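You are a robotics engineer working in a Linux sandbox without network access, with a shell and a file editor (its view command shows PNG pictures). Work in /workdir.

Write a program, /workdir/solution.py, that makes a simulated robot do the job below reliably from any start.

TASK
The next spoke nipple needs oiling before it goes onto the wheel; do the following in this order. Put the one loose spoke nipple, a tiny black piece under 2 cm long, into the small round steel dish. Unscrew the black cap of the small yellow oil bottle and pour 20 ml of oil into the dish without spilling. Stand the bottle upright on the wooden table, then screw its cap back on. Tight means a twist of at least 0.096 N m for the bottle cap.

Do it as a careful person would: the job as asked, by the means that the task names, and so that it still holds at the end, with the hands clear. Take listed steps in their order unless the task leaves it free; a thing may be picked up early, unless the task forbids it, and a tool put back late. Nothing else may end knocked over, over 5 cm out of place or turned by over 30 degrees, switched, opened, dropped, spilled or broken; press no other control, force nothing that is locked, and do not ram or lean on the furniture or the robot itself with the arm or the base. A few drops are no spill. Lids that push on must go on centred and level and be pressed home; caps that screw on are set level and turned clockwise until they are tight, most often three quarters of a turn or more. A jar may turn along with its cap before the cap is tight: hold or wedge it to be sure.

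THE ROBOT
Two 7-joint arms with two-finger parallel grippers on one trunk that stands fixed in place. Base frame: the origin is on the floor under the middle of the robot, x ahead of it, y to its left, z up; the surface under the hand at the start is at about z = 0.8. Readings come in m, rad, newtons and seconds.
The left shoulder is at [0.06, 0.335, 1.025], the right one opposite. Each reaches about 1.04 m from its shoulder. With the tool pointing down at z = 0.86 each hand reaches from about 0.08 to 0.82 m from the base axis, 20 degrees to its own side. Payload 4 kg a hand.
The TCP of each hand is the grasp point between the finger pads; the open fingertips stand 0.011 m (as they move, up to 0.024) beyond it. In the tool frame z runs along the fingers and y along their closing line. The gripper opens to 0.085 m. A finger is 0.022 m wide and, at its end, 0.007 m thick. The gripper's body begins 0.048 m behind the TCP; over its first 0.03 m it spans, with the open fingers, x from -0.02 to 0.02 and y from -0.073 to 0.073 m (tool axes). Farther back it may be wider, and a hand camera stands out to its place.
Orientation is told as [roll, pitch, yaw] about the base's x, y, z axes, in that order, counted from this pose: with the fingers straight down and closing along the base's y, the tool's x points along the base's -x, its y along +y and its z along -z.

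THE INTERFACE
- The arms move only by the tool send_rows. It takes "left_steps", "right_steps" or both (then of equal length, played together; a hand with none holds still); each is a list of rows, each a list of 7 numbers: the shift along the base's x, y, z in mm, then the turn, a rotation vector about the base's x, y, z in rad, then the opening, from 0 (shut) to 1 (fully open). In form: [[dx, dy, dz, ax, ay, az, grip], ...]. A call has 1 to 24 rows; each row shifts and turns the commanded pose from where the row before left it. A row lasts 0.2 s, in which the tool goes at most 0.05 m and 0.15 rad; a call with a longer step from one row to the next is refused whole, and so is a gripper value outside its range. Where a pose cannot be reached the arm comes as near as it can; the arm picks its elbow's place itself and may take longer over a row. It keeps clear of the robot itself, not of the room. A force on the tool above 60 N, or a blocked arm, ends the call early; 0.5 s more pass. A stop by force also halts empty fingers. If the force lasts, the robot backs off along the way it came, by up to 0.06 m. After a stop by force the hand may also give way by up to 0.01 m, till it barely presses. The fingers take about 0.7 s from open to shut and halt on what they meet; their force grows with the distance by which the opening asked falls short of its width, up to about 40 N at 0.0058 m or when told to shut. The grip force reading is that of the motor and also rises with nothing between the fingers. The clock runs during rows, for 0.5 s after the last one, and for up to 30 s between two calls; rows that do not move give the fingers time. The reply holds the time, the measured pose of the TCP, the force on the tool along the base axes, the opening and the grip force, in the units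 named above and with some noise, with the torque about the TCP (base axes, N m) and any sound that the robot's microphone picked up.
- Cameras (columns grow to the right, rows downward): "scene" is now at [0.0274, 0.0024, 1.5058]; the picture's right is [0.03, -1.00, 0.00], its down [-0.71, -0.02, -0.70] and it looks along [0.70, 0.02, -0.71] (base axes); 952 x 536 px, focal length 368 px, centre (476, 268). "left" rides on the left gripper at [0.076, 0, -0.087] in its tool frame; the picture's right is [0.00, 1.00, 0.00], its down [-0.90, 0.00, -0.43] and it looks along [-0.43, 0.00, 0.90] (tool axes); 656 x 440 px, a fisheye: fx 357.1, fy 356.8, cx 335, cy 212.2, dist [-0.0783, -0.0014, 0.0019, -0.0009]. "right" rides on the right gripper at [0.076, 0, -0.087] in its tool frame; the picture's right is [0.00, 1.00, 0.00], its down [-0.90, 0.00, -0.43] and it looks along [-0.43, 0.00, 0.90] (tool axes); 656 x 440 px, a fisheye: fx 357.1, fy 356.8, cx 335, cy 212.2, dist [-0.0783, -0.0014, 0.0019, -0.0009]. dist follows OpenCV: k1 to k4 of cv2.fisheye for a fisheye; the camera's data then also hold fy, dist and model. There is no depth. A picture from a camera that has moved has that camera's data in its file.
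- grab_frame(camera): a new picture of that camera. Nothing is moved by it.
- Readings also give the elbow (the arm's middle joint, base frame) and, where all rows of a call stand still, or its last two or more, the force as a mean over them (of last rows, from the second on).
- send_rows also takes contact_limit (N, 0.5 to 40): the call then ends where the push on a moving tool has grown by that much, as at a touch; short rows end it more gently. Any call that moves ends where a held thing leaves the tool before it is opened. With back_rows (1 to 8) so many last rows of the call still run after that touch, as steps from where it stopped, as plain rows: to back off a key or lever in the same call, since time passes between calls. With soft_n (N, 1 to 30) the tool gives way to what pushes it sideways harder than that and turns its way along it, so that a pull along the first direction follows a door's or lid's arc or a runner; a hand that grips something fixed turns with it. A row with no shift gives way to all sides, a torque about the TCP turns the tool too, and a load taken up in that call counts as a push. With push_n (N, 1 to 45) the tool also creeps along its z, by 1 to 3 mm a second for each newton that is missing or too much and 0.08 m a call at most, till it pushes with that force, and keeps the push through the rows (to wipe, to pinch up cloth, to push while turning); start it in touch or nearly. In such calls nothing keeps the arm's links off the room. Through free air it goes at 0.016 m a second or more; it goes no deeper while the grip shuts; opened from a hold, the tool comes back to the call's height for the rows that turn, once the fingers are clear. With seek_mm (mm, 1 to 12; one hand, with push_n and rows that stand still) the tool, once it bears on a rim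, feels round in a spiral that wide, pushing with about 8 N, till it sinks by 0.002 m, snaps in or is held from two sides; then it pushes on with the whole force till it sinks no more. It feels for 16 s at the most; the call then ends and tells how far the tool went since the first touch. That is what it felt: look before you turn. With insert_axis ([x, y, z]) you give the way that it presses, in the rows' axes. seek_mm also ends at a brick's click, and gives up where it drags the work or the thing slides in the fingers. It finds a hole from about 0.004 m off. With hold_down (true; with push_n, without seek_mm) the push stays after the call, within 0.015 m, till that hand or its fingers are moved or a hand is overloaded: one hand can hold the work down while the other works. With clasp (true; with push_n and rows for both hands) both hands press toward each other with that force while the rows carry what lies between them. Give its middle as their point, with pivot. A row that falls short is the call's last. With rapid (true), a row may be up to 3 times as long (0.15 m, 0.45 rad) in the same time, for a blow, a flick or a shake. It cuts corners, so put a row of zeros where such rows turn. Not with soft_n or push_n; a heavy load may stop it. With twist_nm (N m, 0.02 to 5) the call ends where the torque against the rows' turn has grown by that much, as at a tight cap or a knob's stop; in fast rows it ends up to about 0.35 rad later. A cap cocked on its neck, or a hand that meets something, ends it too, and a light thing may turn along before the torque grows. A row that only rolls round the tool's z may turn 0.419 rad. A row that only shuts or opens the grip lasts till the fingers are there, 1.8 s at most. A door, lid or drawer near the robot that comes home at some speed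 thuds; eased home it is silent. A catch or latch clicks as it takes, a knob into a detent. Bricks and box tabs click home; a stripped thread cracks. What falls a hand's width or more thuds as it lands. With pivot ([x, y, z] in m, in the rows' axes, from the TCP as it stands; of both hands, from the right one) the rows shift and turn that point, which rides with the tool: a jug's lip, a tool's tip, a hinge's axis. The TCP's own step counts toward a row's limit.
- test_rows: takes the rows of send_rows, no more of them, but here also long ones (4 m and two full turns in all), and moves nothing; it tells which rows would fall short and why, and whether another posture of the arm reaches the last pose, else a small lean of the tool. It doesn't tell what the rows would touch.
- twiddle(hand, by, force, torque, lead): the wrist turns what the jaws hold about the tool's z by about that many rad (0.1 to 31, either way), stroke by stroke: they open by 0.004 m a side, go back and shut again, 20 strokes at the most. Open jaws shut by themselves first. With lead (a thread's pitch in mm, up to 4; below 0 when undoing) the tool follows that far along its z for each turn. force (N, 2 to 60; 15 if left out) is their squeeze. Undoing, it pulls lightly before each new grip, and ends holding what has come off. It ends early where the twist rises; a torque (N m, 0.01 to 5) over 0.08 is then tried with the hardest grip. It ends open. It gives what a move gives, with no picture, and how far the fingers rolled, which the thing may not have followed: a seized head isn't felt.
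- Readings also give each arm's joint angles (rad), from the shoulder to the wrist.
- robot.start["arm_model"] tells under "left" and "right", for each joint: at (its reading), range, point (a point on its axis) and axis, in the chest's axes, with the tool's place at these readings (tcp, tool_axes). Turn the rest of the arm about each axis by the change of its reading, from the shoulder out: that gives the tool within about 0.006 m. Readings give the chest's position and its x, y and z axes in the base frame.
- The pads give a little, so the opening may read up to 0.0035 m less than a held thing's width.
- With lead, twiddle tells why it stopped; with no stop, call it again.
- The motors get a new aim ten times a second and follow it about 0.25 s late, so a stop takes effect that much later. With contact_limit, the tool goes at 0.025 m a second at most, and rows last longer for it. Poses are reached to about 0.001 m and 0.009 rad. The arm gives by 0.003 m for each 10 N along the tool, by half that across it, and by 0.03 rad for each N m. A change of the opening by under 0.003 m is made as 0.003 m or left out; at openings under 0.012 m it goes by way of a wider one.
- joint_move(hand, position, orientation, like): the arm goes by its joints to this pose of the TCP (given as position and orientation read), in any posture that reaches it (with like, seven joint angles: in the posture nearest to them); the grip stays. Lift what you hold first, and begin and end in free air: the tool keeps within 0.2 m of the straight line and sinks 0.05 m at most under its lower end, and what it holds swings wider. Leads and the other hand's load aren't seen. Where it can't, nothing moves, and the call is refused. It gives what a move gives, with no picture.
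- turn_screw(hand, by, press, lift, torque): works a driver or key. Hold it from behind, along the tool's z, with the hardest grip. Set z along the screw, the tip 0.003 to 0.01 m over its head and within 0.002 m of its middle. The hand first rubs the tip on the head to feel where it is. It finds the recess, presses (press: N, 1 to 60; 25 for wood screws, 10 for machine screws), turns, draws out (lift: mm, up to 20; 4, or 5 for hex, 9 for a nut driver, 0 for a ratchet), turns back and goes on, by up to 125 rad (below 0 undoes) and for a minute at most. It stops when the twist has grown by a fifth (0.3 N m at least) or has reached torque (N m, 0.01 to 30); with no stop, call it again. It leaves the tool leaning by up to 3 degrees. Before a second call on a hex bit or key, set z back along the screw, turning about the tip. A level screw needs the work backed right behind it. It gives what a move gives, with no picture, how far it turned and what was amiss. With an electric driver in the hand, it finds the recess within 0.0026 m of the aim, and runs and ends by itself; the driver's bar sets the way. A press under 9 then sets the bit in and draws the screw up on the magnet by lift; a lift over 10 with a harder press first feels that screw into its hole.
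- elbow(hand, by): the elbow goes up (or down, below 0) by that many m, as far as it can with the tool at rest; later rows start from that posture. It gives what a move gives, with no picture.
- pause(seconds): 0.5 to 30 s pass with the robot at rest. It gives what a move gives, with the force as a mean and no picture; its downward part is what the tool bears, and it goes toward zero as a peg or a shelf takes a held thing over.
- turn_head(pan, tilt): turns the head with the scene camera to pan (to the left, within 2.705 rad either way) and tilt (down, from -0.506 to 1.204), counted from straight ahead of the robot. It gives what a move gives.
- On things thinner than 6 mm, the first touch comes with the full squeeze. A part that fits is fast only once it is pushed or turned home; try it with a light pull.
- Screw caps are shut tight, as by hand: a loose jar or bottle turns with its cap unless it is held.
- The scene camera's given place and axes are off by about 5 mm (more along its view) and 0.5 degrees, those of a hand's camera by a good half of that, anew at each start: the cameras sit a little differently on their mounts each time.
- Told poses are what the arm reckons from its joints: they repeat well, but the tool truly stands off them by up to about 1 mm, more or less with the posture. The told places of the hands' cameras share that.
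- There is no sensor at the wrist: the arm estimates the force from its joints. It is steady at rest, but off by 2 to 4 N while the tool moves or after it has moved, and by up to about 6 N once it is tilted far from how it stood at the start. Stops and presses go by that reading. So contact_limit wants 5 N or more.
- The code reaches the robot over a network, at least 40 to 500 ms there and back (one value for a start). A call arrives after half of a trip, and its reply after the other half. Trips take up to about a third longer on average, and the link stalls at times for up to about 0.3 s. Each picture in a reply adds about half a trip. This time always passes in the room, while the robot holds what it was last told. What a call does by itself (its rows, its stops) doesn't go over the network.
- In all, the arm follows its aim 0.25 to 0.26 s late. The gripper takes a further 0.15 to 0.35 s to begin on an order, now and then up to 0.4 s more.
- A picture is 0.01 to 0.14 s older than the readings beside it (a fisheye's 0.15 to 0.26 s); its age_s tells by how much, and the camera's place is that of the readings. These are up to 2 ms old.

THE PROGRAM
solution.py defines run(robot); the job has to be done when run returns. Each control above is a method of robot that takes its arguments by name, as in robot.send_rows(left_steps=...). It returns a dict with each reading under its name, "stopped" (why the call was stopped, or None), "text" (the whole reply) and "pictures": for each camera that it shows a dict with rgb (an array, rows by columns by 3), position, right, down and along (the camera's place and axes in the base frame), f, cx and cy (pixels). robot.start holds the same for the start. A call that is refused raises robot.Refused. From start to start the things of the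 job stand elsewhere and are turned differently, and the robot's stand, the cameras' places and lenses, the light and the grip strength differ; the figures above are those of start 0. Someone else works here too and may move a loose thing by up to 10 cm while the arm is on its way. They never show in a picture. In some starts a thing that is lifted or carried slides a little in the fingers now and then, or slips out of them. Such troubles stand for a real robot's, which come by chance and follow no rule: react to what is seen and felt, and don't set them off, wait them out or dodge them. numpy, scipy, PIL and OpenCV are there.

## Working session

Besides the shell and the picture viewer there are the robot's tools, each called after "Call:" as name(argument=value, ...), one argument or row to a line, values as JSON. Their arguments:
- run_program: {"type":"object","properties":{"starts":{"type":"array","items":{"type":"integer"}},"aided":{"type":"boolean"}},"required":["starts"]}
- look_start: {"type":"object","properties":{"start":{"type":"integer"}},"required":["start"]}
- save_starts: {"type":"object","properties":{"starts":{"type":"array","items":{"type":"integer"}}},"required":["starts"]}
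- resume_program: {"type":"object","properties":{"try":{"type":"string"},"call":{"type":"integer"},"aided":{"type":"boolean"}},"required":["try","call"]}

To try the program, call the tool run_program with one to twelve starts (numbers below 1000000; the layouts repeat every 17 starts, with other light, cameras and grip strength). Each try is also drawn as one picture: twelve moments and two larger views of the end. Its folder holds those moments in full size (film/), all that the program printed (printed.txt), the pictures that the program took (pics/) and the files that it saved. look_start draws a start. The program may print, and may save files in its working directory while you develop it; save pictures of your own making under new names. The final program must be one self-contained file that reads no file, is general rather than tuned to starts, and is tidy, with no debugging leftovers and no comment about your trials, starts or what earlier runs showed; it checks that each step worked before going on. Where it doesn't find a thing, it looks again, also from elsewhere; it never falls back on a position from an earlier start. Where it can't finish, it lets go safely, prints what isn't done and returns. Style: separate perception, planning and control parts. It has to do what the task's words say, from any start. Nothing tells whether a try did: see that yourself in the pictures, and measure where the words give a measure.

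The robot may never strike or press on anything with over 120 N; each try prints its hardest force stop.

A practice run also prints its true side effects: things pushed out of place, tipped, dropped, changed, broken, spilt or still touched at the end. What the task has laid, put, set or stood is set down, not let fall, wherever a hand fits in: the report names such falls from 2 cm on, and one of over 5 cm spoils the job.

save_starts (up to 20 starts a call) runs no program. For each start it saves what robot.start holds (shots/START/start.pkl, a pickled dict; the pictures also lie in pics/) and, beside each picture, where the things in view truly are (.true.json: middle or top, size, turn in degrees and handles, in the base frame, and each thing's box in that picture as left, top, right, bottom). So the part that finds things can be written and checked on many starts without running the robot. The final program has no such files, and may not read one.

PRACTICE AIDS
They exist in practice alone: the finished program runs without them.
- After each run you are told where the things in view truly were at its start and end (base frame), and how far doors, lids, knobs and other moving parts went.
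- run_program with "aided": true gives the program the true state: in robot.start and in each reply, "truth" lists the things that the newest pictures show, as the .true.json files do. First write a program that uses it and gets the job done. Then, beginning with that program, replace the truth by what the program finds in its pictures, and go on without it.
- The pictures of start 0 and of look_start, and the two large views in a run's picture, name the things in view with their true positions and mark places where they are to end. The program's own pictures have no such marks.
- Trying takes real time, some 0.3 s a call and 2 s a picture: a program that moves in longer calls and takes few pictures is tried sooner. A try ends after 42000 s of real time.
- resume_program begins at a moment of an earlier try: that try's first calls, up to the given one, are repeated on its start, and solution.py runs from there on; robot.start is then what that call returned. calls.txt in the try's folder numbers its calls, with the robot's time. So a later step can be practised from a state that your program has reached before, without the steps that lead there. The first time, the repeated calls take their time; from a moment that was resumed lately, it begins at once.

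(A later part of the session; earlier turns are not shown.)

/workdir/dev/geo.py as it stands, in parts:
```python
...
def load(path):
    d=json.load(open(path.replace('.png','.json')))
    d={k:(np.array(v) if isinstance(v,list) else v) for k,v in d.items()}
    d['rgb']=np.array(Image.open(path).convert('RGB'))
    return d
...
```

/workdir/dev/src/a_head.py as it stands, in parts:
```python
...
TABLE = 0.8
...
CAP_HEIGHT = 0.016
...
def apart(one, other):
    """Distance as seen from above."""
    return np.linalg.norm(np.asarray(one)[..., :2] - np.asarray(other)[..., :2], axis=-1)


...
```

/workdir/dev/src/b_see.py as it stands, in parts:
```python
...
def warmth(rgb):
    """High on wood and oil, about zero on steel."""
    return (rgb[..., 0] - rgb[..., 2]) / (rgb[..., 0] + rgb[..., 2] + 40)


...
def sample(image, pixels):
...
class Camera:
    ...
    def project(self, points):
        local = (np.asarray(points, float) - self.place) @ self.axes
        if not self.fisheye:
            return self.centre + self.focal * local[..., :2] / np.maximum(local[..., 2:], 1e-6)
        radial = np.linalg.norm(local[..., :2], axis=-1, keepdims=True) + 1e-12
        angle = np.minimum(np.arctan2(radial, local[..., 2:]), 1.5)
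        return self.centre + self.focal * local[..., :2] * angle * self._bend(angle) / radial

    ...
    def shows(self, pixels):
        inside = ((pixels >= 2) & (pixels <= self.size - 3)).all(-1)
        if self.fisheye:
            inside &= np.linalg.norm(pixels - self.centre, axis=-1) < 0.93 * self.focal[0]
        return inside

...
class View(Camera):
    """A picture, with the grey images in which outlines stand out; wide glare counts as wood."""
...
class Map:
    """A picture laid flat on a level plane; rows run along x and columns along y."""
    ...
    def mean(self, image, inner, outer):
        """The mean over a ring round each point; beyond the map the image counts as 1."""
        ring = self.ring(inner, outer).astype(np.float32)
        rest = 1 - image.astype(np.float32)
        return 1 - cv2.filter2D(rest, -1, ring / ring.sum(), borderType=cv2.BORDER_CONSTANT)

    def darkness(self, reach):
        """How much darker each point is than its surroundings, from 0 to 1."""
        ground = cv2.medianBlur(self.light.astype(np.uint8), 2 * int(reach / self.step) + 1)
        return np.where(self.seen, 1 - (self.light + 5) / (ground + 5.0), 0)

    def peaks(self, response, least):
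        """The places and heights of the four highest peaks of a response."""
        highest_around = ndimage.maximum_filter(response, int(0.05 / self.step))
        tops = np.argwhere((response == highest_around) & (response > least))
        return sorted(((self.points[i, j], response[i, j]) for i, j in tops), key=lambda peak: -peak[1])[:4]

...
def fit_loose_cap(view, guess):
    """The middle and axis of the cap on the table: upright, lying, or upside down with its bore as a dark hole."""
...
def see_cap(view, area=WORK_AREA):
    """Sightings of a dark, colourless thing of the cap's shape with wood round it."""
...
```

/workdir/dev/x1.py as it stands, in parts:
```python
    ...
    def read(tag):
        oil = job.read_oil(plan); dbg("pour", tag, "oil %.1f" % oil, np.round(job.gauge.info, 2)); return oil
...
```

View /tmp/a.png

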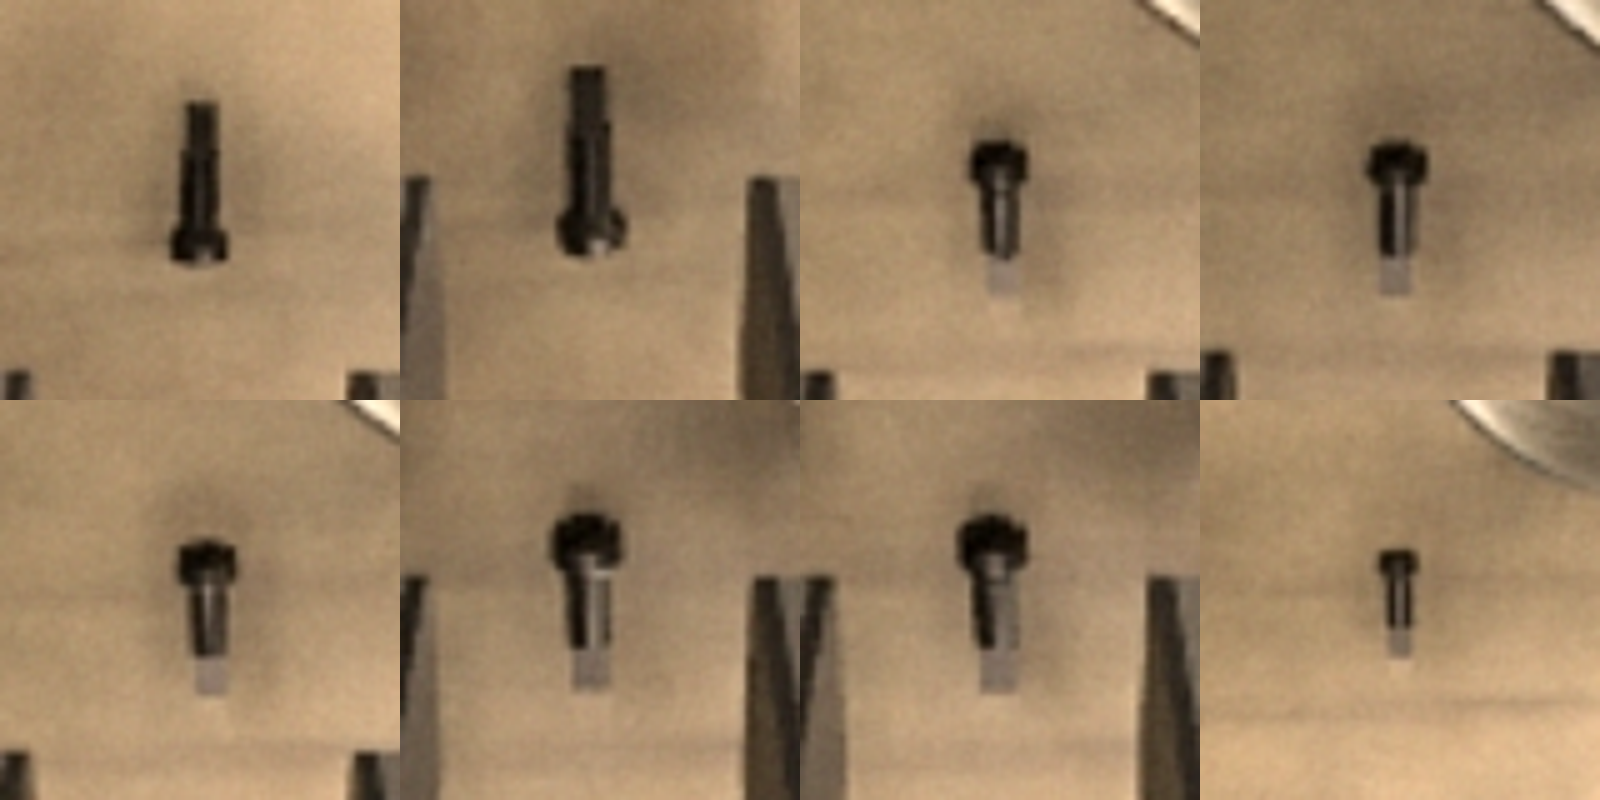

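```bash
cd /workdir; grep -h "in dish" runs/02[0-6]*/log.txt | awk '{print $0}' | sed -E 's/.*in dish <([^>]*)>.*/\1/' | awk '{print $4}' | sort | uniq -c | tr '\n' ' '; echo; grep -h "confirm nipple" runs/02[0-6]*/log.txt | sed -E 's/.*confirm nipple <([^>]*)>.*/\1/' | awk '{print $4}' | sort | uniq -c | tr '\n' ' '; echo; cat runs/026_start71/log.txt | tail -50; cat dev/x4.py; cat dev/ed.py
```

```text
      2 s0.08       1 s0.12       1 s0.13       1 s0.17       1 s0.20       2 s0.25       1 s0.28       3 s0.67       1 s0.70       1 s0.71       1 s0.82       1 s0.85       4 s0.86       1 s0.87       1 s0.90       1 s0.91       1 s0.92       1 s0.93       6 s0.94       3 s0.95       3 s0.96       4 s0.97 
      1 s0.18       1 s0.24       1 s0.37       1 s0.39       1 s0.54       1 s0.66       1 s0.72       1 s0.76       1 s0.80       3 s0.83       1 s0.84       3 s0.85       1 s0.86       1 s0.87       1 s0.88       2 s0.89       1 s0.90       8 s0.91       9 s0.92       5 s0.93       6 s0.94       9 s0.95       4 s0.96      10 s0.97       8 s0.98       1 s0.99 
[ 78 180.0] sight dish <0.3356 -0.1014 0.8202 s0.97 hU> <0.4075 -0.2400 0.8203 s0.07 hU> T [0.336, -0.101, 0.811] tilt 0 z [0.8, 0.821]
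[ 79 180.0] held bottle [-40.8814   0.5796  14.5747] [ 0.9597 -0.0004 -0.2809] 0.9500 T centre [-100.    20.7 -215.7] tilt 0
[ 82 186.1] follow dish <0.3355 -0.1014 0.8199 s0.82 hU>
[ 83 186.1] held bottle [-41.1374   0.7588  14.8209] [ 0.9591 -0.0037 -0.283 ] 0.9000 T centre [ -80.   -84.9 -279.8] tilt 0
[ 84 189.1] STEP stand_bottle
[ 84 189.1] spot [0.3603 0.1998 0.8   ]
[ 88 195.5] held bottle [-41.7334   0.8529  16.0155] [ 0.9613 -0.0016 -0.2756] 0.8800 T centre [-34.8   0.2  12.9] tilt 0
[ 90 200.2] send_rows left [0.3613 0.2024 0.8438] w 0.0363 q7 2.5990 stopped in row 7 (left hand): TOUCH
[ 92 201.9] close on <0.3610 0.1995 0.7987 s0.84 hU> T [0.361, 0.2, 0.847] tilt 0 z [0.8, 0.893]
[ 94 204.7] STEP screw_cap_on
[100 216.5] sight cap <0.4562 -0.3184 0.8081 s0.42 h179> <0.4560 -0.0959 0.8077 s0.37 h124> T [0.349, 0.127, 0.81] tilt 166 z [0.8, 0.82]
[105 222.8] sight cap <0.5413 -0.3244 0.8081 s0.40 h0> <0.5419 -0.0994 0.8071 s0.34 h179> T [0.349, 0.127, 0.81] tilt 166 z [0.8, 0.82]
[107 225.7] sight cap <0.5591 -0.4273 0.8081 s0.39 h179> <0.5606 -0.2008 0.8074 s0.33 h0> T [0.349, 0.127, 0.81] tilt 166 z [0.8, 0.82]
[112 233.5] sight cap <0.7883 -0.3552 0.8081 s0.39 h179> <0.7911 -0.1542 0.8081 s0.26 h83> T [0.349, 0.127, 0.81] tilt 166 z [0.8, 0.82]
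[114 238.2] sight cap <0.3727 -0.1748 0.8081 s0.43 h179> <0.2377 -0.1116 0.8079 s0.36 hU> T [0.349, 0.127, 0.81] tilt 166 z [0.8, 0.82]
[119 246.5] sight cap <0.7254 -0.0351 0.8082 s0.41 h148> <0.7331 0.1912 0.8077 s0.25 h132> T [0.349, 0.127, 0.81] tilt 166 z [0.8, 0.82]
[121 249.4] sight cap <0.7128 -0.2007 0.8081 s0.37 h0> <0.7094 0.0253 0.8075 s0.27 h177> T [0.349, 0.127, 0.81] tilt 166 z [0.8, 0.82]
[126 259.1] sight cap <0.3259 -0.5659 0.8082 s0.38 h156> <0.4080 -0.3558 0.8079 s0.36 h174> T [0.349, 0.127, 0.81] tilt 166 z [0.8, 0.82]
[128 265.5] sight cap <0.8848 -0.3461 0.8080 s0.19 h136> <0.7927 -0.1159 0.8078 s0.18 h86> T [0.349, 0.127, 0.81] tilt 166 z [0.8, 0.82]
[132 275.8] send_rows right [ 0.2812 -0.0349  0.9671] w 0.0848 q7 1.4240 right hand out of reach, approached as far as the arm can: row 11 (row 11: joint 1 at its end (1 is at the shoulder); short by 0.01 m and 0.0 rad)
[133 275.8] sight cap <0.3891 0.0868 0.8072 s0.34 h179> <0.2703 -0.1343 0.8080 s0.28 h29> T [0.349, 0.127, 0.81] tilt 166 z [0.8, 0.82]
[135 281.2] sight cap <0.6861 -0.6031 0.8084 s0.54 h174> <0.7517 -0.5319 0.8075 s0.48 h176> T [0.349, 0.127, 0.81] tilt 166 z [0.8, 0.82]
[135 281.2] SETBACK the cap is nowhere to be seen
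[135 281.2] STEP screw_cap_on
[138 286.9] sight cap <0.4562 -0.3180 0.8081 s0.41 h179> <0.4564 -0.3180 0.8081 s0.40 h179> T [0.349, 0.127, 0.81] tilt 166 z [0.8, 0.82]
[143 293.7] sight cap <0.3286 -0.5559 0.8082 s0.41 h158> <0.4042 -0.3446 0.8079 s0.37 h158> T [0.349, 0.127, 0.81] tilt 166 z [0.8, 0.82]
[145 297.5] sight cap <0.5407 -0.3254 0.8080 s0.39 h179> <0.5423 -0.1002 0.8072 s0.36 h179> T [0.349, 0.127, 0.81] tilt 166 z [0.8, 0.82]
[149 305.2] send_rows right [ 0.578  -0.0803  0.9865] w 0.0848 q7 2.1080 right hand out of reach, approached as far as the arm can: row 7 (row 7: joint 1 at its end (1 is at the shoulder); short by 0.033 m and 0.0 rad)
[149 305.2] SETBACK the right hand fell short of its place
[149 305.2] STEP screw_cap_on
[152 308.9] sight cap <0.4561 -0.3176 0.8082 s0.40 h179> <0.4576 -0.0924 0.8073 s0.36 h179> T [0.349, 0.127, 0.81] tilt 166 z [0.8, 0.82]
[157 315.0] sight cap <0.5419 -0.3242 0.8081 s0.42 h0> <0.5415 -0.0990 0.8073 s0.33 h0> T [0.349, 0.127, 0.81] tilt 166 z [0.8, 0.82]
[159 318.8] sight cap <0.3308 -0.5522 0.8080 s0.40 h158> <0.4027 -0.3385 0.8078 s0.36 h158> T [0.349, 0.127, 0.81] tilt 166 z [0.8, 0.82]
[164 327.9] sight cap <0.7924 -0.3534 0.8081 s0.40 h179> <0.7872 -0.1486 0.8079 s0.34 h0> T [0.349, 0.127, 0.81] tilt 166 z [0.8, 0.82]
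[165 330.9] send_rows right [ 0.65   -0.1211  0.9605] w 0.0848 q7 2.3230 right hand out of reach, approached as far as the arm can: row 5 (row 5: joint 1 at its end (1 is at the shoulder); short by 0.016 m and 0.0 rad)
[165 330.9] SETBACK the right hand fell short of its place
[165 330.9] STEP screw_cap_on
[168 334.9] sight cap <0.4558 -0.3182 0.8082 s0.40 h179> <0.4569 -0.0930 0.8072 s0.36 h179> T [0.349, 0.127, 0.81] tilt 166 z [0.8, 0.82]
[173 341.8] sight cap <0.3241 -0.5605 0.8078 s0.40 h82> <0.3280 -0.5595 0.8080 s0.39 h157> T [0.349, 0.127, 0.81] tilt 166 z [0.8, 0.82]
[175 345.6] sight cap <0.5428 -0.3247 0.8081 s0.40 h0> <0.5424 -0.0994 0.8075 s0.36 h0> T [0.349, 0.127, 0.81] tilt 166 z [0.8, 0.82]
[179 353.1] send_rows right [ 0.5753 -0.0785  0.9865] w 0.0848 q7 2.0940 right hand out of reach, approached as far as the arm can: row 7 (row 7: joint 1 at its end (1 is at the shoulder); short by 0.032 m and 0.0 rad)
[179 353.1] SETBACK the right hand fell short of its place
[179 353.1] STEP screw_cap_on
[182 356.8] sight cap <0.4574 -0.3187 0.8082 s0.41 h179> <0.4574 -0.0931 0.8075 s0.34 h0> T [0.349, 0.127, 0.81] tilt 166 z [0.8, 0.82]
[187 363.0] sight cap <0.5444 -0.3246 0.8080 s0.40 h179> <0.5460 -0.0993 0.8072 s0.36 h179> T [0.349, 0.127, 0.81] tilt 166 z [0.8, 0.82]
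[189 365.8] sight cap <0.5594 -0.4270 0.8081 s0.39 h179> <0.5598 -0.2011 0.8074 s0.33 h179> T [0.349, 0.127, 0.81] tilt 166 z [0.8, 0.82]
[194 374.0] sight cap <0.7819 -0.3592 0.8078 s0.34 h179> <0.8086 -0.2286 0.8079 s0.34 h115> T [0.349, 0.127, 0.81] tilt 166 z [0.8, 0.82]
[195 377.0] send_rows right [ 0.6427 -0.1145  0.9599] w 0.0848 q7 2.2850 right hand out of reach, approached as far as the arm can: row 5 (row 5: joint 1 at its end (1 is at the shoulder); short by 0.007 m and 0.0 rad)
[195 377.0] SETBACK the right hand fell short of its place
[195 377.0] STEP clear_hands
def drop(hand, o):
    hand.grip(o); hand.grip(0.0); dbg("DROPPED"); raise Setback("forced drop")
_ln = Job.lay_nipple_in_dish
def _l(self):
    if not hasattr(self, "once1"):
        self.once1 = 1
        p = self.right.pose.place; d = self.places["dish"]
        k = int(p[2] * 1e5) % 3
        self.fly(from_above(at_height(p + (0.3 + 0.2 * k) * (d - p), (CLEAR_HEIGHT, LOW_HEIGHT, CLEAR_HEIGHT)[k])))
        drop(self.right, 0.2)
    _ln(self)
Job.lay_nipple_in_dish = _l
_ts = Job.twist_cap_off
def _t(self):
    _ts(self)
    if not hasattr(self, "once"):
        self.once = 1
        k = int(self.right.pose.place[0] * 1e5) % 3
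        self.right.move(Pose(self.right.pose.place + [0, -0.003 * k, 0.03], self.right.pose.axes), speed=0.08)
        drop(self.right, 0.3)
Job.twist_cap_off = _t
def sub(f,*pairs):
    f='/workdir/dev/src/'+f if '/' not in f else f
    s=open(f).read()
    for a,b in pairs:
        assert s.count(a)==1,(f,a,s.count(a))
        s=s.replace(a,b)
    open(f,'w').write(s)
def between(f,a,b,new):
    f='/workdir/dev/src/'+f if '/' not in f else f
    s=open(f).read(); assert s.count(a)==1,(a,s.count(a)); i=s.index(a); j=s.index(b,i+1) if b else len(s)
    open(f,'w').write(s[:i]+new+s[j:])
```

View /workdir/runs/026_start71/film.png

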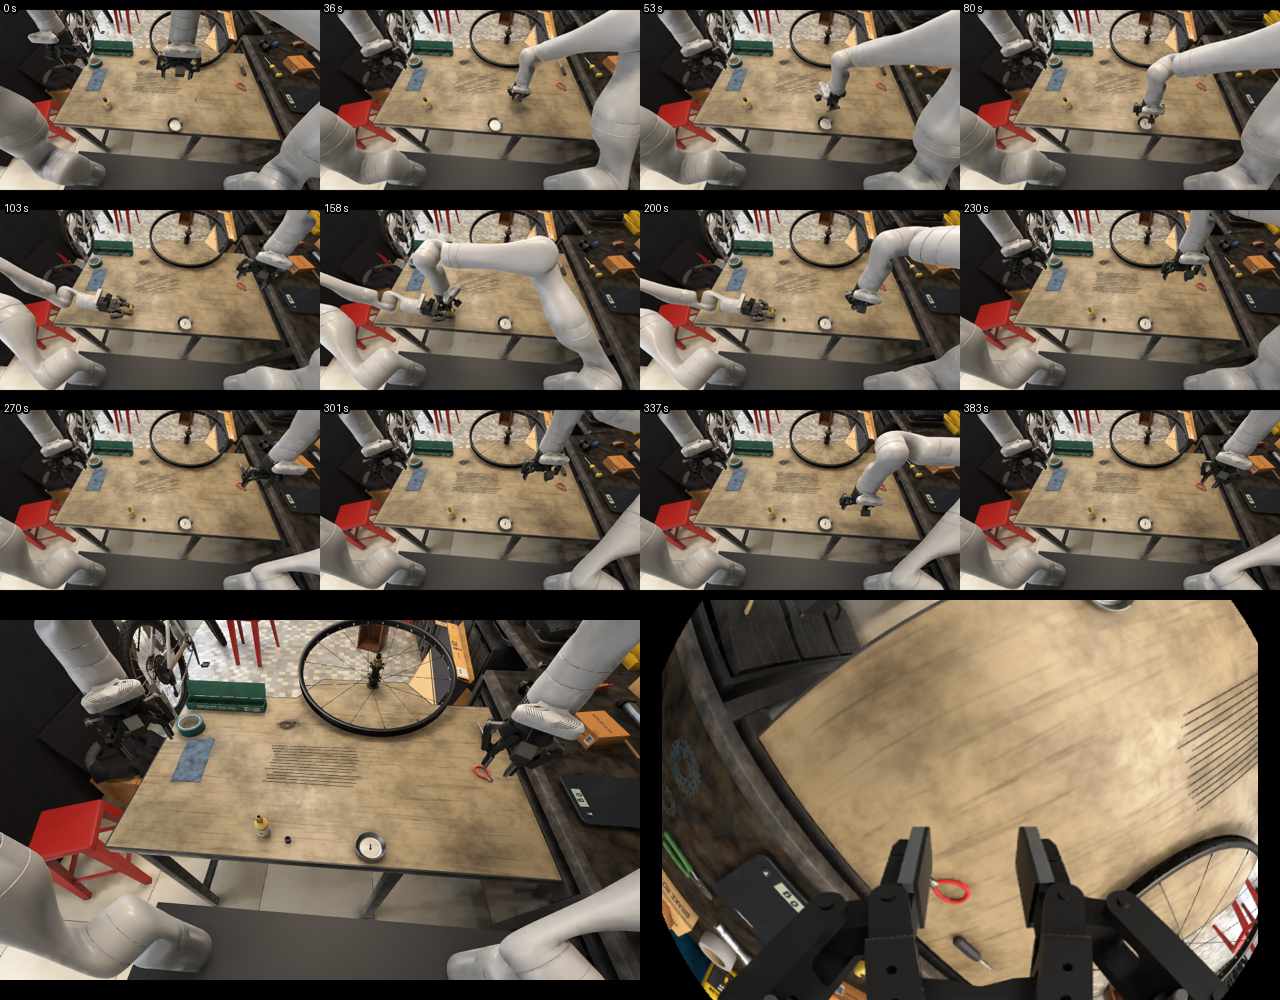

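```bash
cd /workdir/dev; ls ../runs/026_start71/pics/*.png | sed 's/.*\///' | tr '\n' ' '; cat > t_.py <<'E'
import glob,sys
from geo import load
exec(open('/workdir/dev/src/a_head.py').read()+open('/workdir/dev/src/b_see.py').read())
dbg=lambda *a:None
np.set_printoptions(precision=3,suppress=True,linewidth=200)
T=np.array([0.349,0.127,0.808])
for p in sorted(glob.glob('/workdir/runs/026_start71/pics/1[2-6]*.png')):
    v=View(load(p)); px=v.project(T)
    S=see_cap(v)
    print(p[-14:],px.round(),v.shows(px),[(s.place[:2],round(s.score,2)) for s in S], 'fit',round(fit_loose_cap(v,T).score,2))
E
python3 t_.py
```

```text
000_left.png 000_right.png 000_scene.png 006_right.png 008_right.png 010_right.png 026_right.png 028_right.png 031_right.png 033_right.png 042_right.png 044_right.png 053_right.png 058_left.png 061_left.png 063_left.png 066_left.png 069_left.png 075_left.png 077_left.png 080_right.png 091_left.png 098_right.png 099_left.png 102_right.png 103_left.png 109_left.png 114_left.png 116_left.png 123_right.png 124_left.png 125_right.png 126_scene.png 128_right.png 130_right.png 132_right.png 133_scene.png 135_right.png 137_right.png 139_right.png 141_scene.png 143_right.png 145_right.png 147_right.png 148_scene.png 150_right.png 152_right.png 155_right.png 156_scene.png 158_right.png 160_right.png 164_right.png 165_left.png 166_right.png 167_scene.png 169_right.png 171_right.png 173_right.png 174_scene.png 178_right.png 179_left.png 180_right.png 181_scene.png 183_right.png 185_right.png 187_right.png 188_scene.png 190_right.png 194_right.png 195_left.png 196_right.png 197_scene.png 199_right.png 201_right.png 203_right.png 204_scene.png 208_right.png 209_left.png 210_right.png 211_scene.png 213_right.png 215_right.png 217_right.png 218_scene.png 220_right.png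 /123_right.png [647. 175.] True [(array([ 0.455, -0.316]), np.float32(0.42)), (array([ 0.457, -0.091]), np.float32(0.35)), (array([ 0.325, -0.064]), np.float32(0.21)), (array([ 0.376, -0.09 ]), np.float32(0.15))] fit 0.68
s/124_left.png [199. -75.] False [(array([0.534, 0.452]), np.float32(0.32)), (array([0.53, 0.53]), np.float32(0.31)), (array([0.663, 0.44 ]), np.float32(0.31)), (array([0.673, 0.442]), np.float32(0.24))] fit 0.0
/125_right.png [647. 175.] True [(array([ 0.455, -0.316]), np.float32(0.42)), (array([ 0.457, -0.091]), np.float32(0.35)), (array([ 0.327, -0.063]), np.float32(0.22)), (array([ 0.37 , -0.109]), np.float32(0.21))] fit 0.67
/126_scene.png [425. 321.] True [(array([ 0.44 , -0.218]), np.float32(0.57)), (array([ 0.404, -0.323]), np.float32(0.4)), (array([ 0.271, -0.015]), np.float32(0.32)), (array([0.276, 0.182]), np.float32(0.24))] fit 0.81
/128_right.png [660. 104.] False [(array([ 0.541, -0.322]), np.float32(0.4)), (array([ 0.542, -0.098]), np.float32(0.35)), (array([ 0.603, -0.49 ]), np.float32(0.31)), (array([ 0.322, -0.062]), np.float32(0.2))] fit 0.0
/130_right.png [690. 106.] False [(array([ 0.558, -0.425]), np.float32(0.38)), (array([ 0.561, -0.199]), np.float32(0.35)), (array([ 0.803, -0.39 ]), np.float32(0.3)), (array([ 0.79 , -0.136]), np.float32(0.26))] fit 0.0
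/132_right.png [602.  77.] True [(array([ 0.62 , -0.033]), 0.55), (array([ 0.621, -0.343]), np.float32(0.42)), (array([ 0.368, -0.118]), np.float32(0.16)), (array([ 0.337, -0.056]), np.float32(0.14))] fit 0.96
/133_scene.png [425. 321.] True [(array([ 0.688, -0.247]), 0.63), (array([ 0.676, -0.396]), np.float32(0.49)), (array([ 0.27 , -0.066]), np.float32(0.32)), (array([ 0.27 , -0.059]), np.float32(0.3))] fit 0.82
/135_right.png [643. -68.] False [(array([ 0.787, -0.353]), np.float32(0.38)), (array([ 0.609, -0.485]), np.float32(0.28)), (array([ 0.791, -0.153]), np.float32(0.27)), (array([ 0.609, -0.486]), np.float32(0.27))] fit 0.0
/137_right.png [543. 251.] True [(array([0.248, 0.195]), np.float32(0.52)), (array([ 0.372, -0.172]), np.float32(0.42)), (array([0.373, 0.053]), np.float32(0.35)), (array([ 0.271, -0.153]), np.float32(0.34))] fit 0.99
/139_right.png [465.  88.] True [(array([0.57 , 0.164]), 0.47), (array([ 0.571, -0.145]), np.float32(0.44)), (array([ 0.795, -0.086]), np.float32(0.38)), (array([0.534, 0.45 ]), np.float32(0.3))] fit 0.86
/141_scene.png [425. 321.] True [(array([0.61 , 0.062]), np.float32(0.5)), (array([ 0.612, -0.094]), np.float32(0.47)), (array([ 0.705, -0.136]), np.float32(0.29)), (array([0.72 , 0.099]), np.float32(0.29))] fit 0.81
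/143_right.png [ 414. -152.] False [(array([ 0.723, -0.036]), np.float32(0.42)), (array([0.734, 0.196]), np.float32(0.34)), (array([0.752, 0.524]), np.float32(0.11))] fit 0.0
/145_right.png [575. -80.] False [(array([ 0.712, -0.198]), np.float32(0.38)), (array([0.716, 0.026]), np.float32(0.31)), (array([0.709, 0.027]), np.float32(0.31)), (array([0.803, 0.205]), np.float32(0.18))] fit 0.0
/147_right.png [538. -55.] False [(array([0.771, 0.065]), np.float32(0.51)), (array([ 0.771, -0.245]), np.float32(0.39)), (array([ 0.792, -0.17 ]), np.float32(0.22)), (array([ 0.794, -0.081]), np.float32(0.2))] fit 0.0
/148_scene.png [425. 321.] True [(array([ 0.27 , -0.063]), np.float32(0.34)), (array([ 0.269, -0.428]), np.float32(0.33)), (array([ 0.268, -0.424]), np.float32(0.33)), (array([ 0.268, -0.425]), np.float32(0.3))] fit 0.82
/150_right.png [712. 109.] False [(array([ 0.409, -0.355]), np.float32(0.36)), (array([ 0.273, -0.272]), np.float32(0.34)), (array([ 0.242, -0.333]), np.float32(0.32)), (array([ 0.282, -0.469]), np.float32(0.15))] fit 0.0
/152_right.png [ 631. -108.] False [(array([ 0.793, -0.115]), np.float32(0.17))] fit 0.0
/155_right.png [660. 113.] False [(array([ 0.596, -0.199]), 0.5), (array([0.802, 0.202]), np.float32(0.5)), (array([ 0.799, -0.19 ]), np.float32(0.35)), (array([ 0.367, -0.083]), np.float32(0.25))] fit 0.0
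/156_scene.png [425. 321.] True [(array([ 0.641, -0.496]), np.float32(0.56)), (array([ 0.272, -0.253]), np.float32(0.33)), (array([ 0.271, -0.015]), np.float32(0.33)), (array([ 0.271, -0.015]), np.float32(0.32))] fit 0.82
/158_right.png [516. 239.] True [(array([0.389, 0.088]), np.float32(0.35)), (array([ 0.386, -0.143]), np.float32(0.34)), (array([ 0.272, -0.135]), np.float32(0.3)), (array([ 0.246, -0.091]), np.float32(0.27))] fit 0.97
/160_right.png [680. -49.] False [(array([ 0.768, -0.392]), np.float32(0.17))] fit 0.0
/164_right.png [648. 176.] True [(array([ 0.455, -0.316]), np.float32(0.41)), (array([ 0.457, -0.091]), np.float32(0.34)), (array([ 0.325, -0.064]), np.float32(0.22)), (array([ 0.373, -0.104]), np.float32(0.2))] fit 0.63
s/165_left.png [194. -76.] False [(array([0.532, 0.452]), np.float32(0.38)), (array([0.53, 0.53]), np.float32(0.29)), (array([0.747, 0.531]), np.float32(0.16)), (array([0.746, 0.533]), np.float32(0.16))] fit 0.0
/166_right.png [648. 176.] True [(array([ 0.455, -0.316]), np.float32(0.41)), (array([ 0.457, -0.091]), np.float32(0.34)), (array([ 0.278, -0.478]), np.float32(0.24)), (array([ 0.326, -0.063]), np.float32(0.2))] fit 0.67
/167_scene.png [425. 321.] True [(array([ 0.44 , -0.217]), np.float32(0.58)), (array([ 0.269, -0.422]), np.float32(0.32)), (array([ 0.269, -0.421]), np.float32(0.3)), (array([ 0.268, -0.419]), np.float32(0.25))] fit 0.82
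/169_right.png [709. 121.] False [(array([ 0.272, -0.272]), np.float32(0.33)), (array([ 0.406, -0.343]), np.float32(0.33)), (array([ 0.281, -0.472]), np.float32(0.18)), (array([ 0.269, -0.385]), np.float32(0.16))] fit 0.0
```

```bash
cd /workdir/dev; cat > t_.py <<'E'
import glob,sys
from geo import load
from PIL import Image
exec(open('/workdir/dev/src/a_head.py').read()+open('/workdir/dev/src/b_see.py').read())
dbg=lambda *a:None
T=np.array([0.349,0.127,0.808])
rows=[]
for k in ['126_scene','137_right']:
    v=View(load(f'/workdir/runs/026_start71/pics/{k}.png'))
    flat = Map(v, TABLE + CAP_HEIGHT / 2, 0.002)
    colourless = (flat.warmth < 0.45 * flat.wood) | ~flat.seen
    dark = colourless & (flat.darkness(0.04) > 0.15)
    response = flat.mean(dark, 0, 0.009) - flat.mean(colourless, 0.020, 0.028)
    i=np.unravel_index(apart(flat.points,T).argmin(),dark.shape); print(response[i[0]-4:i[0]+5,i[1]-4:i[1]+5].max(), flat.wood, flat.warmth[i], [round(float(h),2) for p,h in flat.peaks(response,0.4)])
    rgb=sample(v.rgb,v.project(flat.points))
    g=lambda a:np.dstack([np.clip(a*255,0,255)]*3)
    rows.append(np.hstack([rgb,g(0.5*colourless+0.5*dark),g(response)])[::-1,::-1])
Image.fromarray(np.vstack(rows).astype(np.uint8)).save('/tmp/a.png')
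E
python3 t_.py
```

```text
0.46376818 0.17379524 0.11206716 [0.74, 0.66, 0.64, 0.63]
0.57971025 0.18303551 0.17394838 [0.74, 0.69, 0.69, 0.69]
```

View /tmp/a.png

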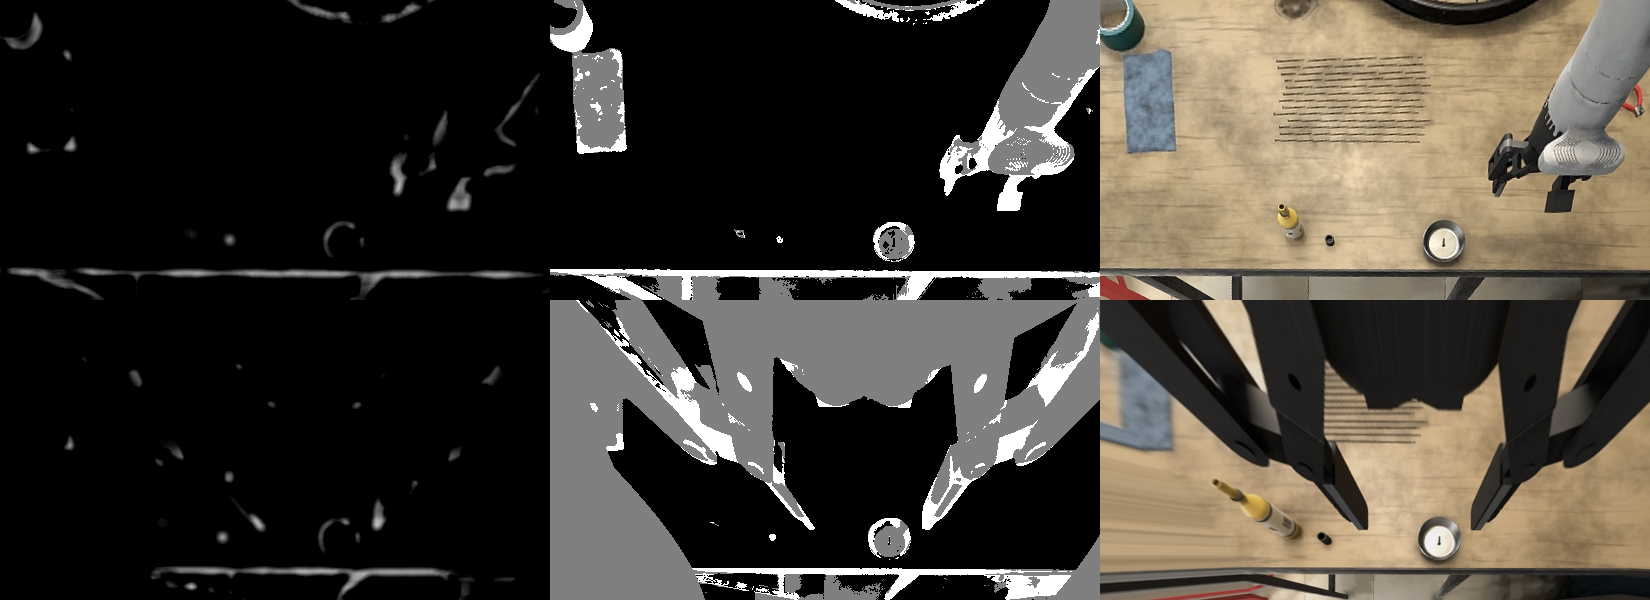

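```bash
cd /workdir/dev; cat tc3.py; cat dbg.py | head -60; ls ../runs | tr '\n' ' '
```

```text
import sys,glob,re
exec(open('src/a_head.py').read()+open('src/b_see.py').read())
import geo,time
np.set_printoptions(precision=3,suppress=True,linewidth=200)
L=[]
dbg=lambda *a:L.append(a)
def T(f):
    n=int(re.search(r'pics/(\d+)',f).group(1))
    if '021_start40' in f:
        for lim,t in [(82,None),(90,(0.45,-0.223,'U')),(140,(0.584,-0.03,'L')),(150,(0.582,-0.026,'D')),(170,(0.582,-0.015,'L')),(185,(0.58,-0.011,'U')),(999,(0.376,-0.337,'D'))]:
            if n<lim: return t
    if '021_start47' in f:
        for lim,t in [(70,None),(80,(0.45,-0.221,'U')),(100,(0.549,-0.181,'U')),(110,(0.4,-0.266,'U'))]:
            if n<lim: return t
    if '020_start40' in f and n>78: return (0.456,-0.354,'U')
    if '020_start47' in f and n>75: return (0.453,-0.221,'U')
if len(sys.argv)>1: exec(open(sys.argv[1]).read())
for f in sorted(glob.glob('../runs/021*/pics/*_right.png')+glob.glob('../runs/02[01]*/pics/*_scene.png')):
    t=T(f)
    if not t: continue
    v=View(geo.load(f)); 
    S=see_cap(v)
    good=[s for s in S if apart(s.place,np.array(t[:2]))<0.012]; bad=[s for s in S if apart(s.place,np.array(t[:2]))>=0.012]
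    vis=v.shows(v.project(np.array([*t[:2],0.808])))
    out=''
    if good:
        g=good[0]; L.clear(); fit_loose_cap(v,g.place); out='s%.2f err %.1f %s %s'%(g.score,1000*apart(g.place,np.array(t[:2])),"U" if g.axis[2]>.5 else "D" if g.axis[2]<-.5 else "L%d"%(np.degrees(np.arctan2(g.axis[1],g.axis[0]))%180),np.round(L[-1][1],2))
    print(f[8:19],f[-13:-4],t[2],'vis' if vis else '---','d%.2f'%np.linalg.norm(v.place-[*t[:2],0.808]),'false %.2f'%(bad[0].score if bad else 0),out)

# ---- development only
np.set_printoptions(precision=4, suppress=True, linewidth=220)
_T = {}
SAVE = [None]
_N = {"nipple": "spoke nipple", "dish": "nipple dish", "bottle": "oil bottle", "cap": "bottle cap"}
_S = {"t": 0, "n": 0}
def dbg(*a):
    def f(x):
        if isinstance(x, Sighting): return "<%.4f %.4f %.4f s%.2f h%s>" % (*x.place, x.score, ("U" if x.axis[2] > 0.5 else "D") if abs(x.axis[2]) > 0.5 else int(np.degrees(np.arctan2(x.axis[1], x.axis[0])) % 180))
        if isinstance(x, list): return " ".join(f(q) for q in x)
        if isinstance(x, float): return "%.4f" % x
        return str(x)
    with open("log.txt", "a") as out:
        print("[%3d %5.1f]" % (_S["n"], _S["t"]), *map(f, a), file=out)
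def dbg_call(rig, control, arguments, reply):
    _S["n"] += 1
    _S["t"] = reply.get("t", _S["t"])
    for t in reply.get("truth") or []:
        _T[t["name"]] = t
    extra = [l for l in reply["text"].split("\n") if not l.startswith(("left_", "right_", "chest", "head", "t:", "right joints", "left joints")) and l.strip()]
    if control == "grab_frame" and SAVE[0]:
        import pickle
        pickle.dump((reply["pictures"][arguments["camera"]], {k: v for k, v in rig.readings.items() if k not in ("pictures", "truth", "text", "arm_model")}, SAVE[0].right.mount, SAVE[0].bottle and tuple(SAVE[0].bottle)), open("f%03d_%s.pkl" % (_S["n"], arguments["camera"]), "wb"))
    if control != "grab_frame" and (extra or reply.get("stopped")):
        h = "left" if "left_steps" in arguments or arguments.get("hand") == "left" else "right"
        dbg(control, h, np.array(reply[h + "_position"]), "w", reply[h + "_grip_width"], "q7", reply[h + "_joint angles"][6], " | ".join(extra)[:330].replace("the force on the tool changed by as much as was asked; the commanded pose now lies on the row's line, as far along as the tool got", "TOUCH"))
def truth(rig, thing, full=False):
    t = _T.get(_N[thing])
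    return "" if not t else "T %s tilt %s z %s" % (t["centre"], t["tilt"], t["foot_top_z"])
def truth_held(rig, tool, thing):
    t = _T.get(_N[thing])
    return "" if not t else "T centre %s tilt %s" % (((np.array(t["centre"]) - tool.place) @ tool.axes * 1000).round(1), t["tilt"])
def dbg_resume(job):
    pass
def dbg_dry(job, plan):
    if not DRY:
        return False
    job.tip(plan, np.radians(50), rate=0.4)
    job.gauge.by_colour(*job.look_into_dish(plan))
    job.bottle_sits_well()
    if DRY == 2:
        job.tip(plan, np.radians(20), rate=0.7)
    return True
def dbg_hook(job, when):
    if WEIGH == 1:
        weigh(job, when)
def weigh(job, when):
    r, l = job.right, job.left
    if when == "after":
        r.move(from_above(at_height(job.places["dish"], TABLE + 0.085) + [0.05, 0, 0])); r.look(); dbg("top view")
    S = np.array([_T["lacing table"]["top"][0] - 0.16, _T["lacing table"]["top"][1] - 0.765, 1.0])
    Rw = facing(-1.2)
    if when == "before":
        l.grip(1.0)
    job.around_cap(); home = r.pose
    r.grip(0.0); r.move(raised(home, 0.11), speed=0.1)
    via = [Pose(np.array([0.48, -0.15, 1.02]), Rw), Pose(np.array([0.48, -0.6, 1.02]), Rw), Pose(S, Rw)]
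    r.move(*via)
    r.feel_down(0.96, 0.985); on = r.pose
002_start2 003_start2 004_start2 005_start2 006_start2 007_start2 009_start0 009_start3 010_start0 010_start3 011_start0 011_start11 011_start16 011_start4 011_start6 011_start9 012_start19 012_start33 012_start40 013_start35 013_start39 013_start41 013_start44 015_start25 015_start29 015_start30 015_start31 015_start32 015_start41 016_start51 016_start52 016_start53 016_start54 016_start55 016_start56 016_start57 016_start58 016_start59 016_start60 016_start61 016_start62 017_start51 017_start54 017_start56 017_start59 017_start60 017_start62 018_start40 018_start47 018_start57 019_start53 019_start56 019_start58 019_start59 020_start40 020_start47 021_start40 021_start47 022_start31 022_start40 022_start47 023_start4 023_start53 023_start56 023_start58 023_start59 023_start62 024_start53 024_start63 024_start64 024_start65 024_start66 024_start67 024_start68 024_start69 025_start70 025_start72 025_start74 025_start77 025_start78 025_start85 026_start71 026_start72 026_start73 026_start76 026_start77 026_start81 
```

```bash
cd /workdir/dev; head -12 ../runs/026_start73/calls.txt | cut -c1-150; cat > bench.py <<'E'
import glob,re,os,pickle
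def items(thing):
    out=[]
    for d in sorted(glob.glob('/workdir/runs/0*')):
        if not os.path.exists(d+'/log.txt') or 'resume' in d: continue
        calls=[l for l in open(d+'/calls.txt') if 'grab_frame' in l]
        nums=[int(re.match(r'\s*(\d+)',l).group(1)) for l in calls]
        pics=[p for p in sorted(glob.glob(d+'/pics/*.png')) if not os.path.basename(p).startswith('000')]
        if len(pics)!=len(nums): continue
        by=dict(zip(nums,pics)); last=None
        for l in open(d+'/log.txt'):
            m=re.match(r'\[\s*(\d+).*?\] (sight|confirm) '+thing+r' .*T \[([-\d.]+), ([-\d.]+), ([-\d.]+)\] tilt (\d+)',l)
            if m and int(m[1]) in by and float(m[5])<0.815:
                t=tuple(map(float,m.group(3,4,5,6)))
                out.append((by[int(m[1])],m[2],t))
                if last and last[1]==t:
                    out+=[(by[n],'far',t) for n in nums if last[0]<n<int(m[1])]
                last=(int(m[1]),t)
    return out
if __name__=='__main__':
    for t in ('cap','nipple'): print(t,len(items(t)))
E
python3 bench.py
```

```text
1 3.0 s joint_move
2 5.3 s joint_move
3 8.8 s send_rows
4 9.1 s grab_frame
5 11.1 s send_rows
6 11.4 s grab_frame
7 13.0 s send_rows
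8 13.3 s grab_frame
9 14.8 s send_rows
10 17.0 s send_rows
11 18.0 s send_rows
12 19.6 s send_rows
cap 214
nipple 293
```

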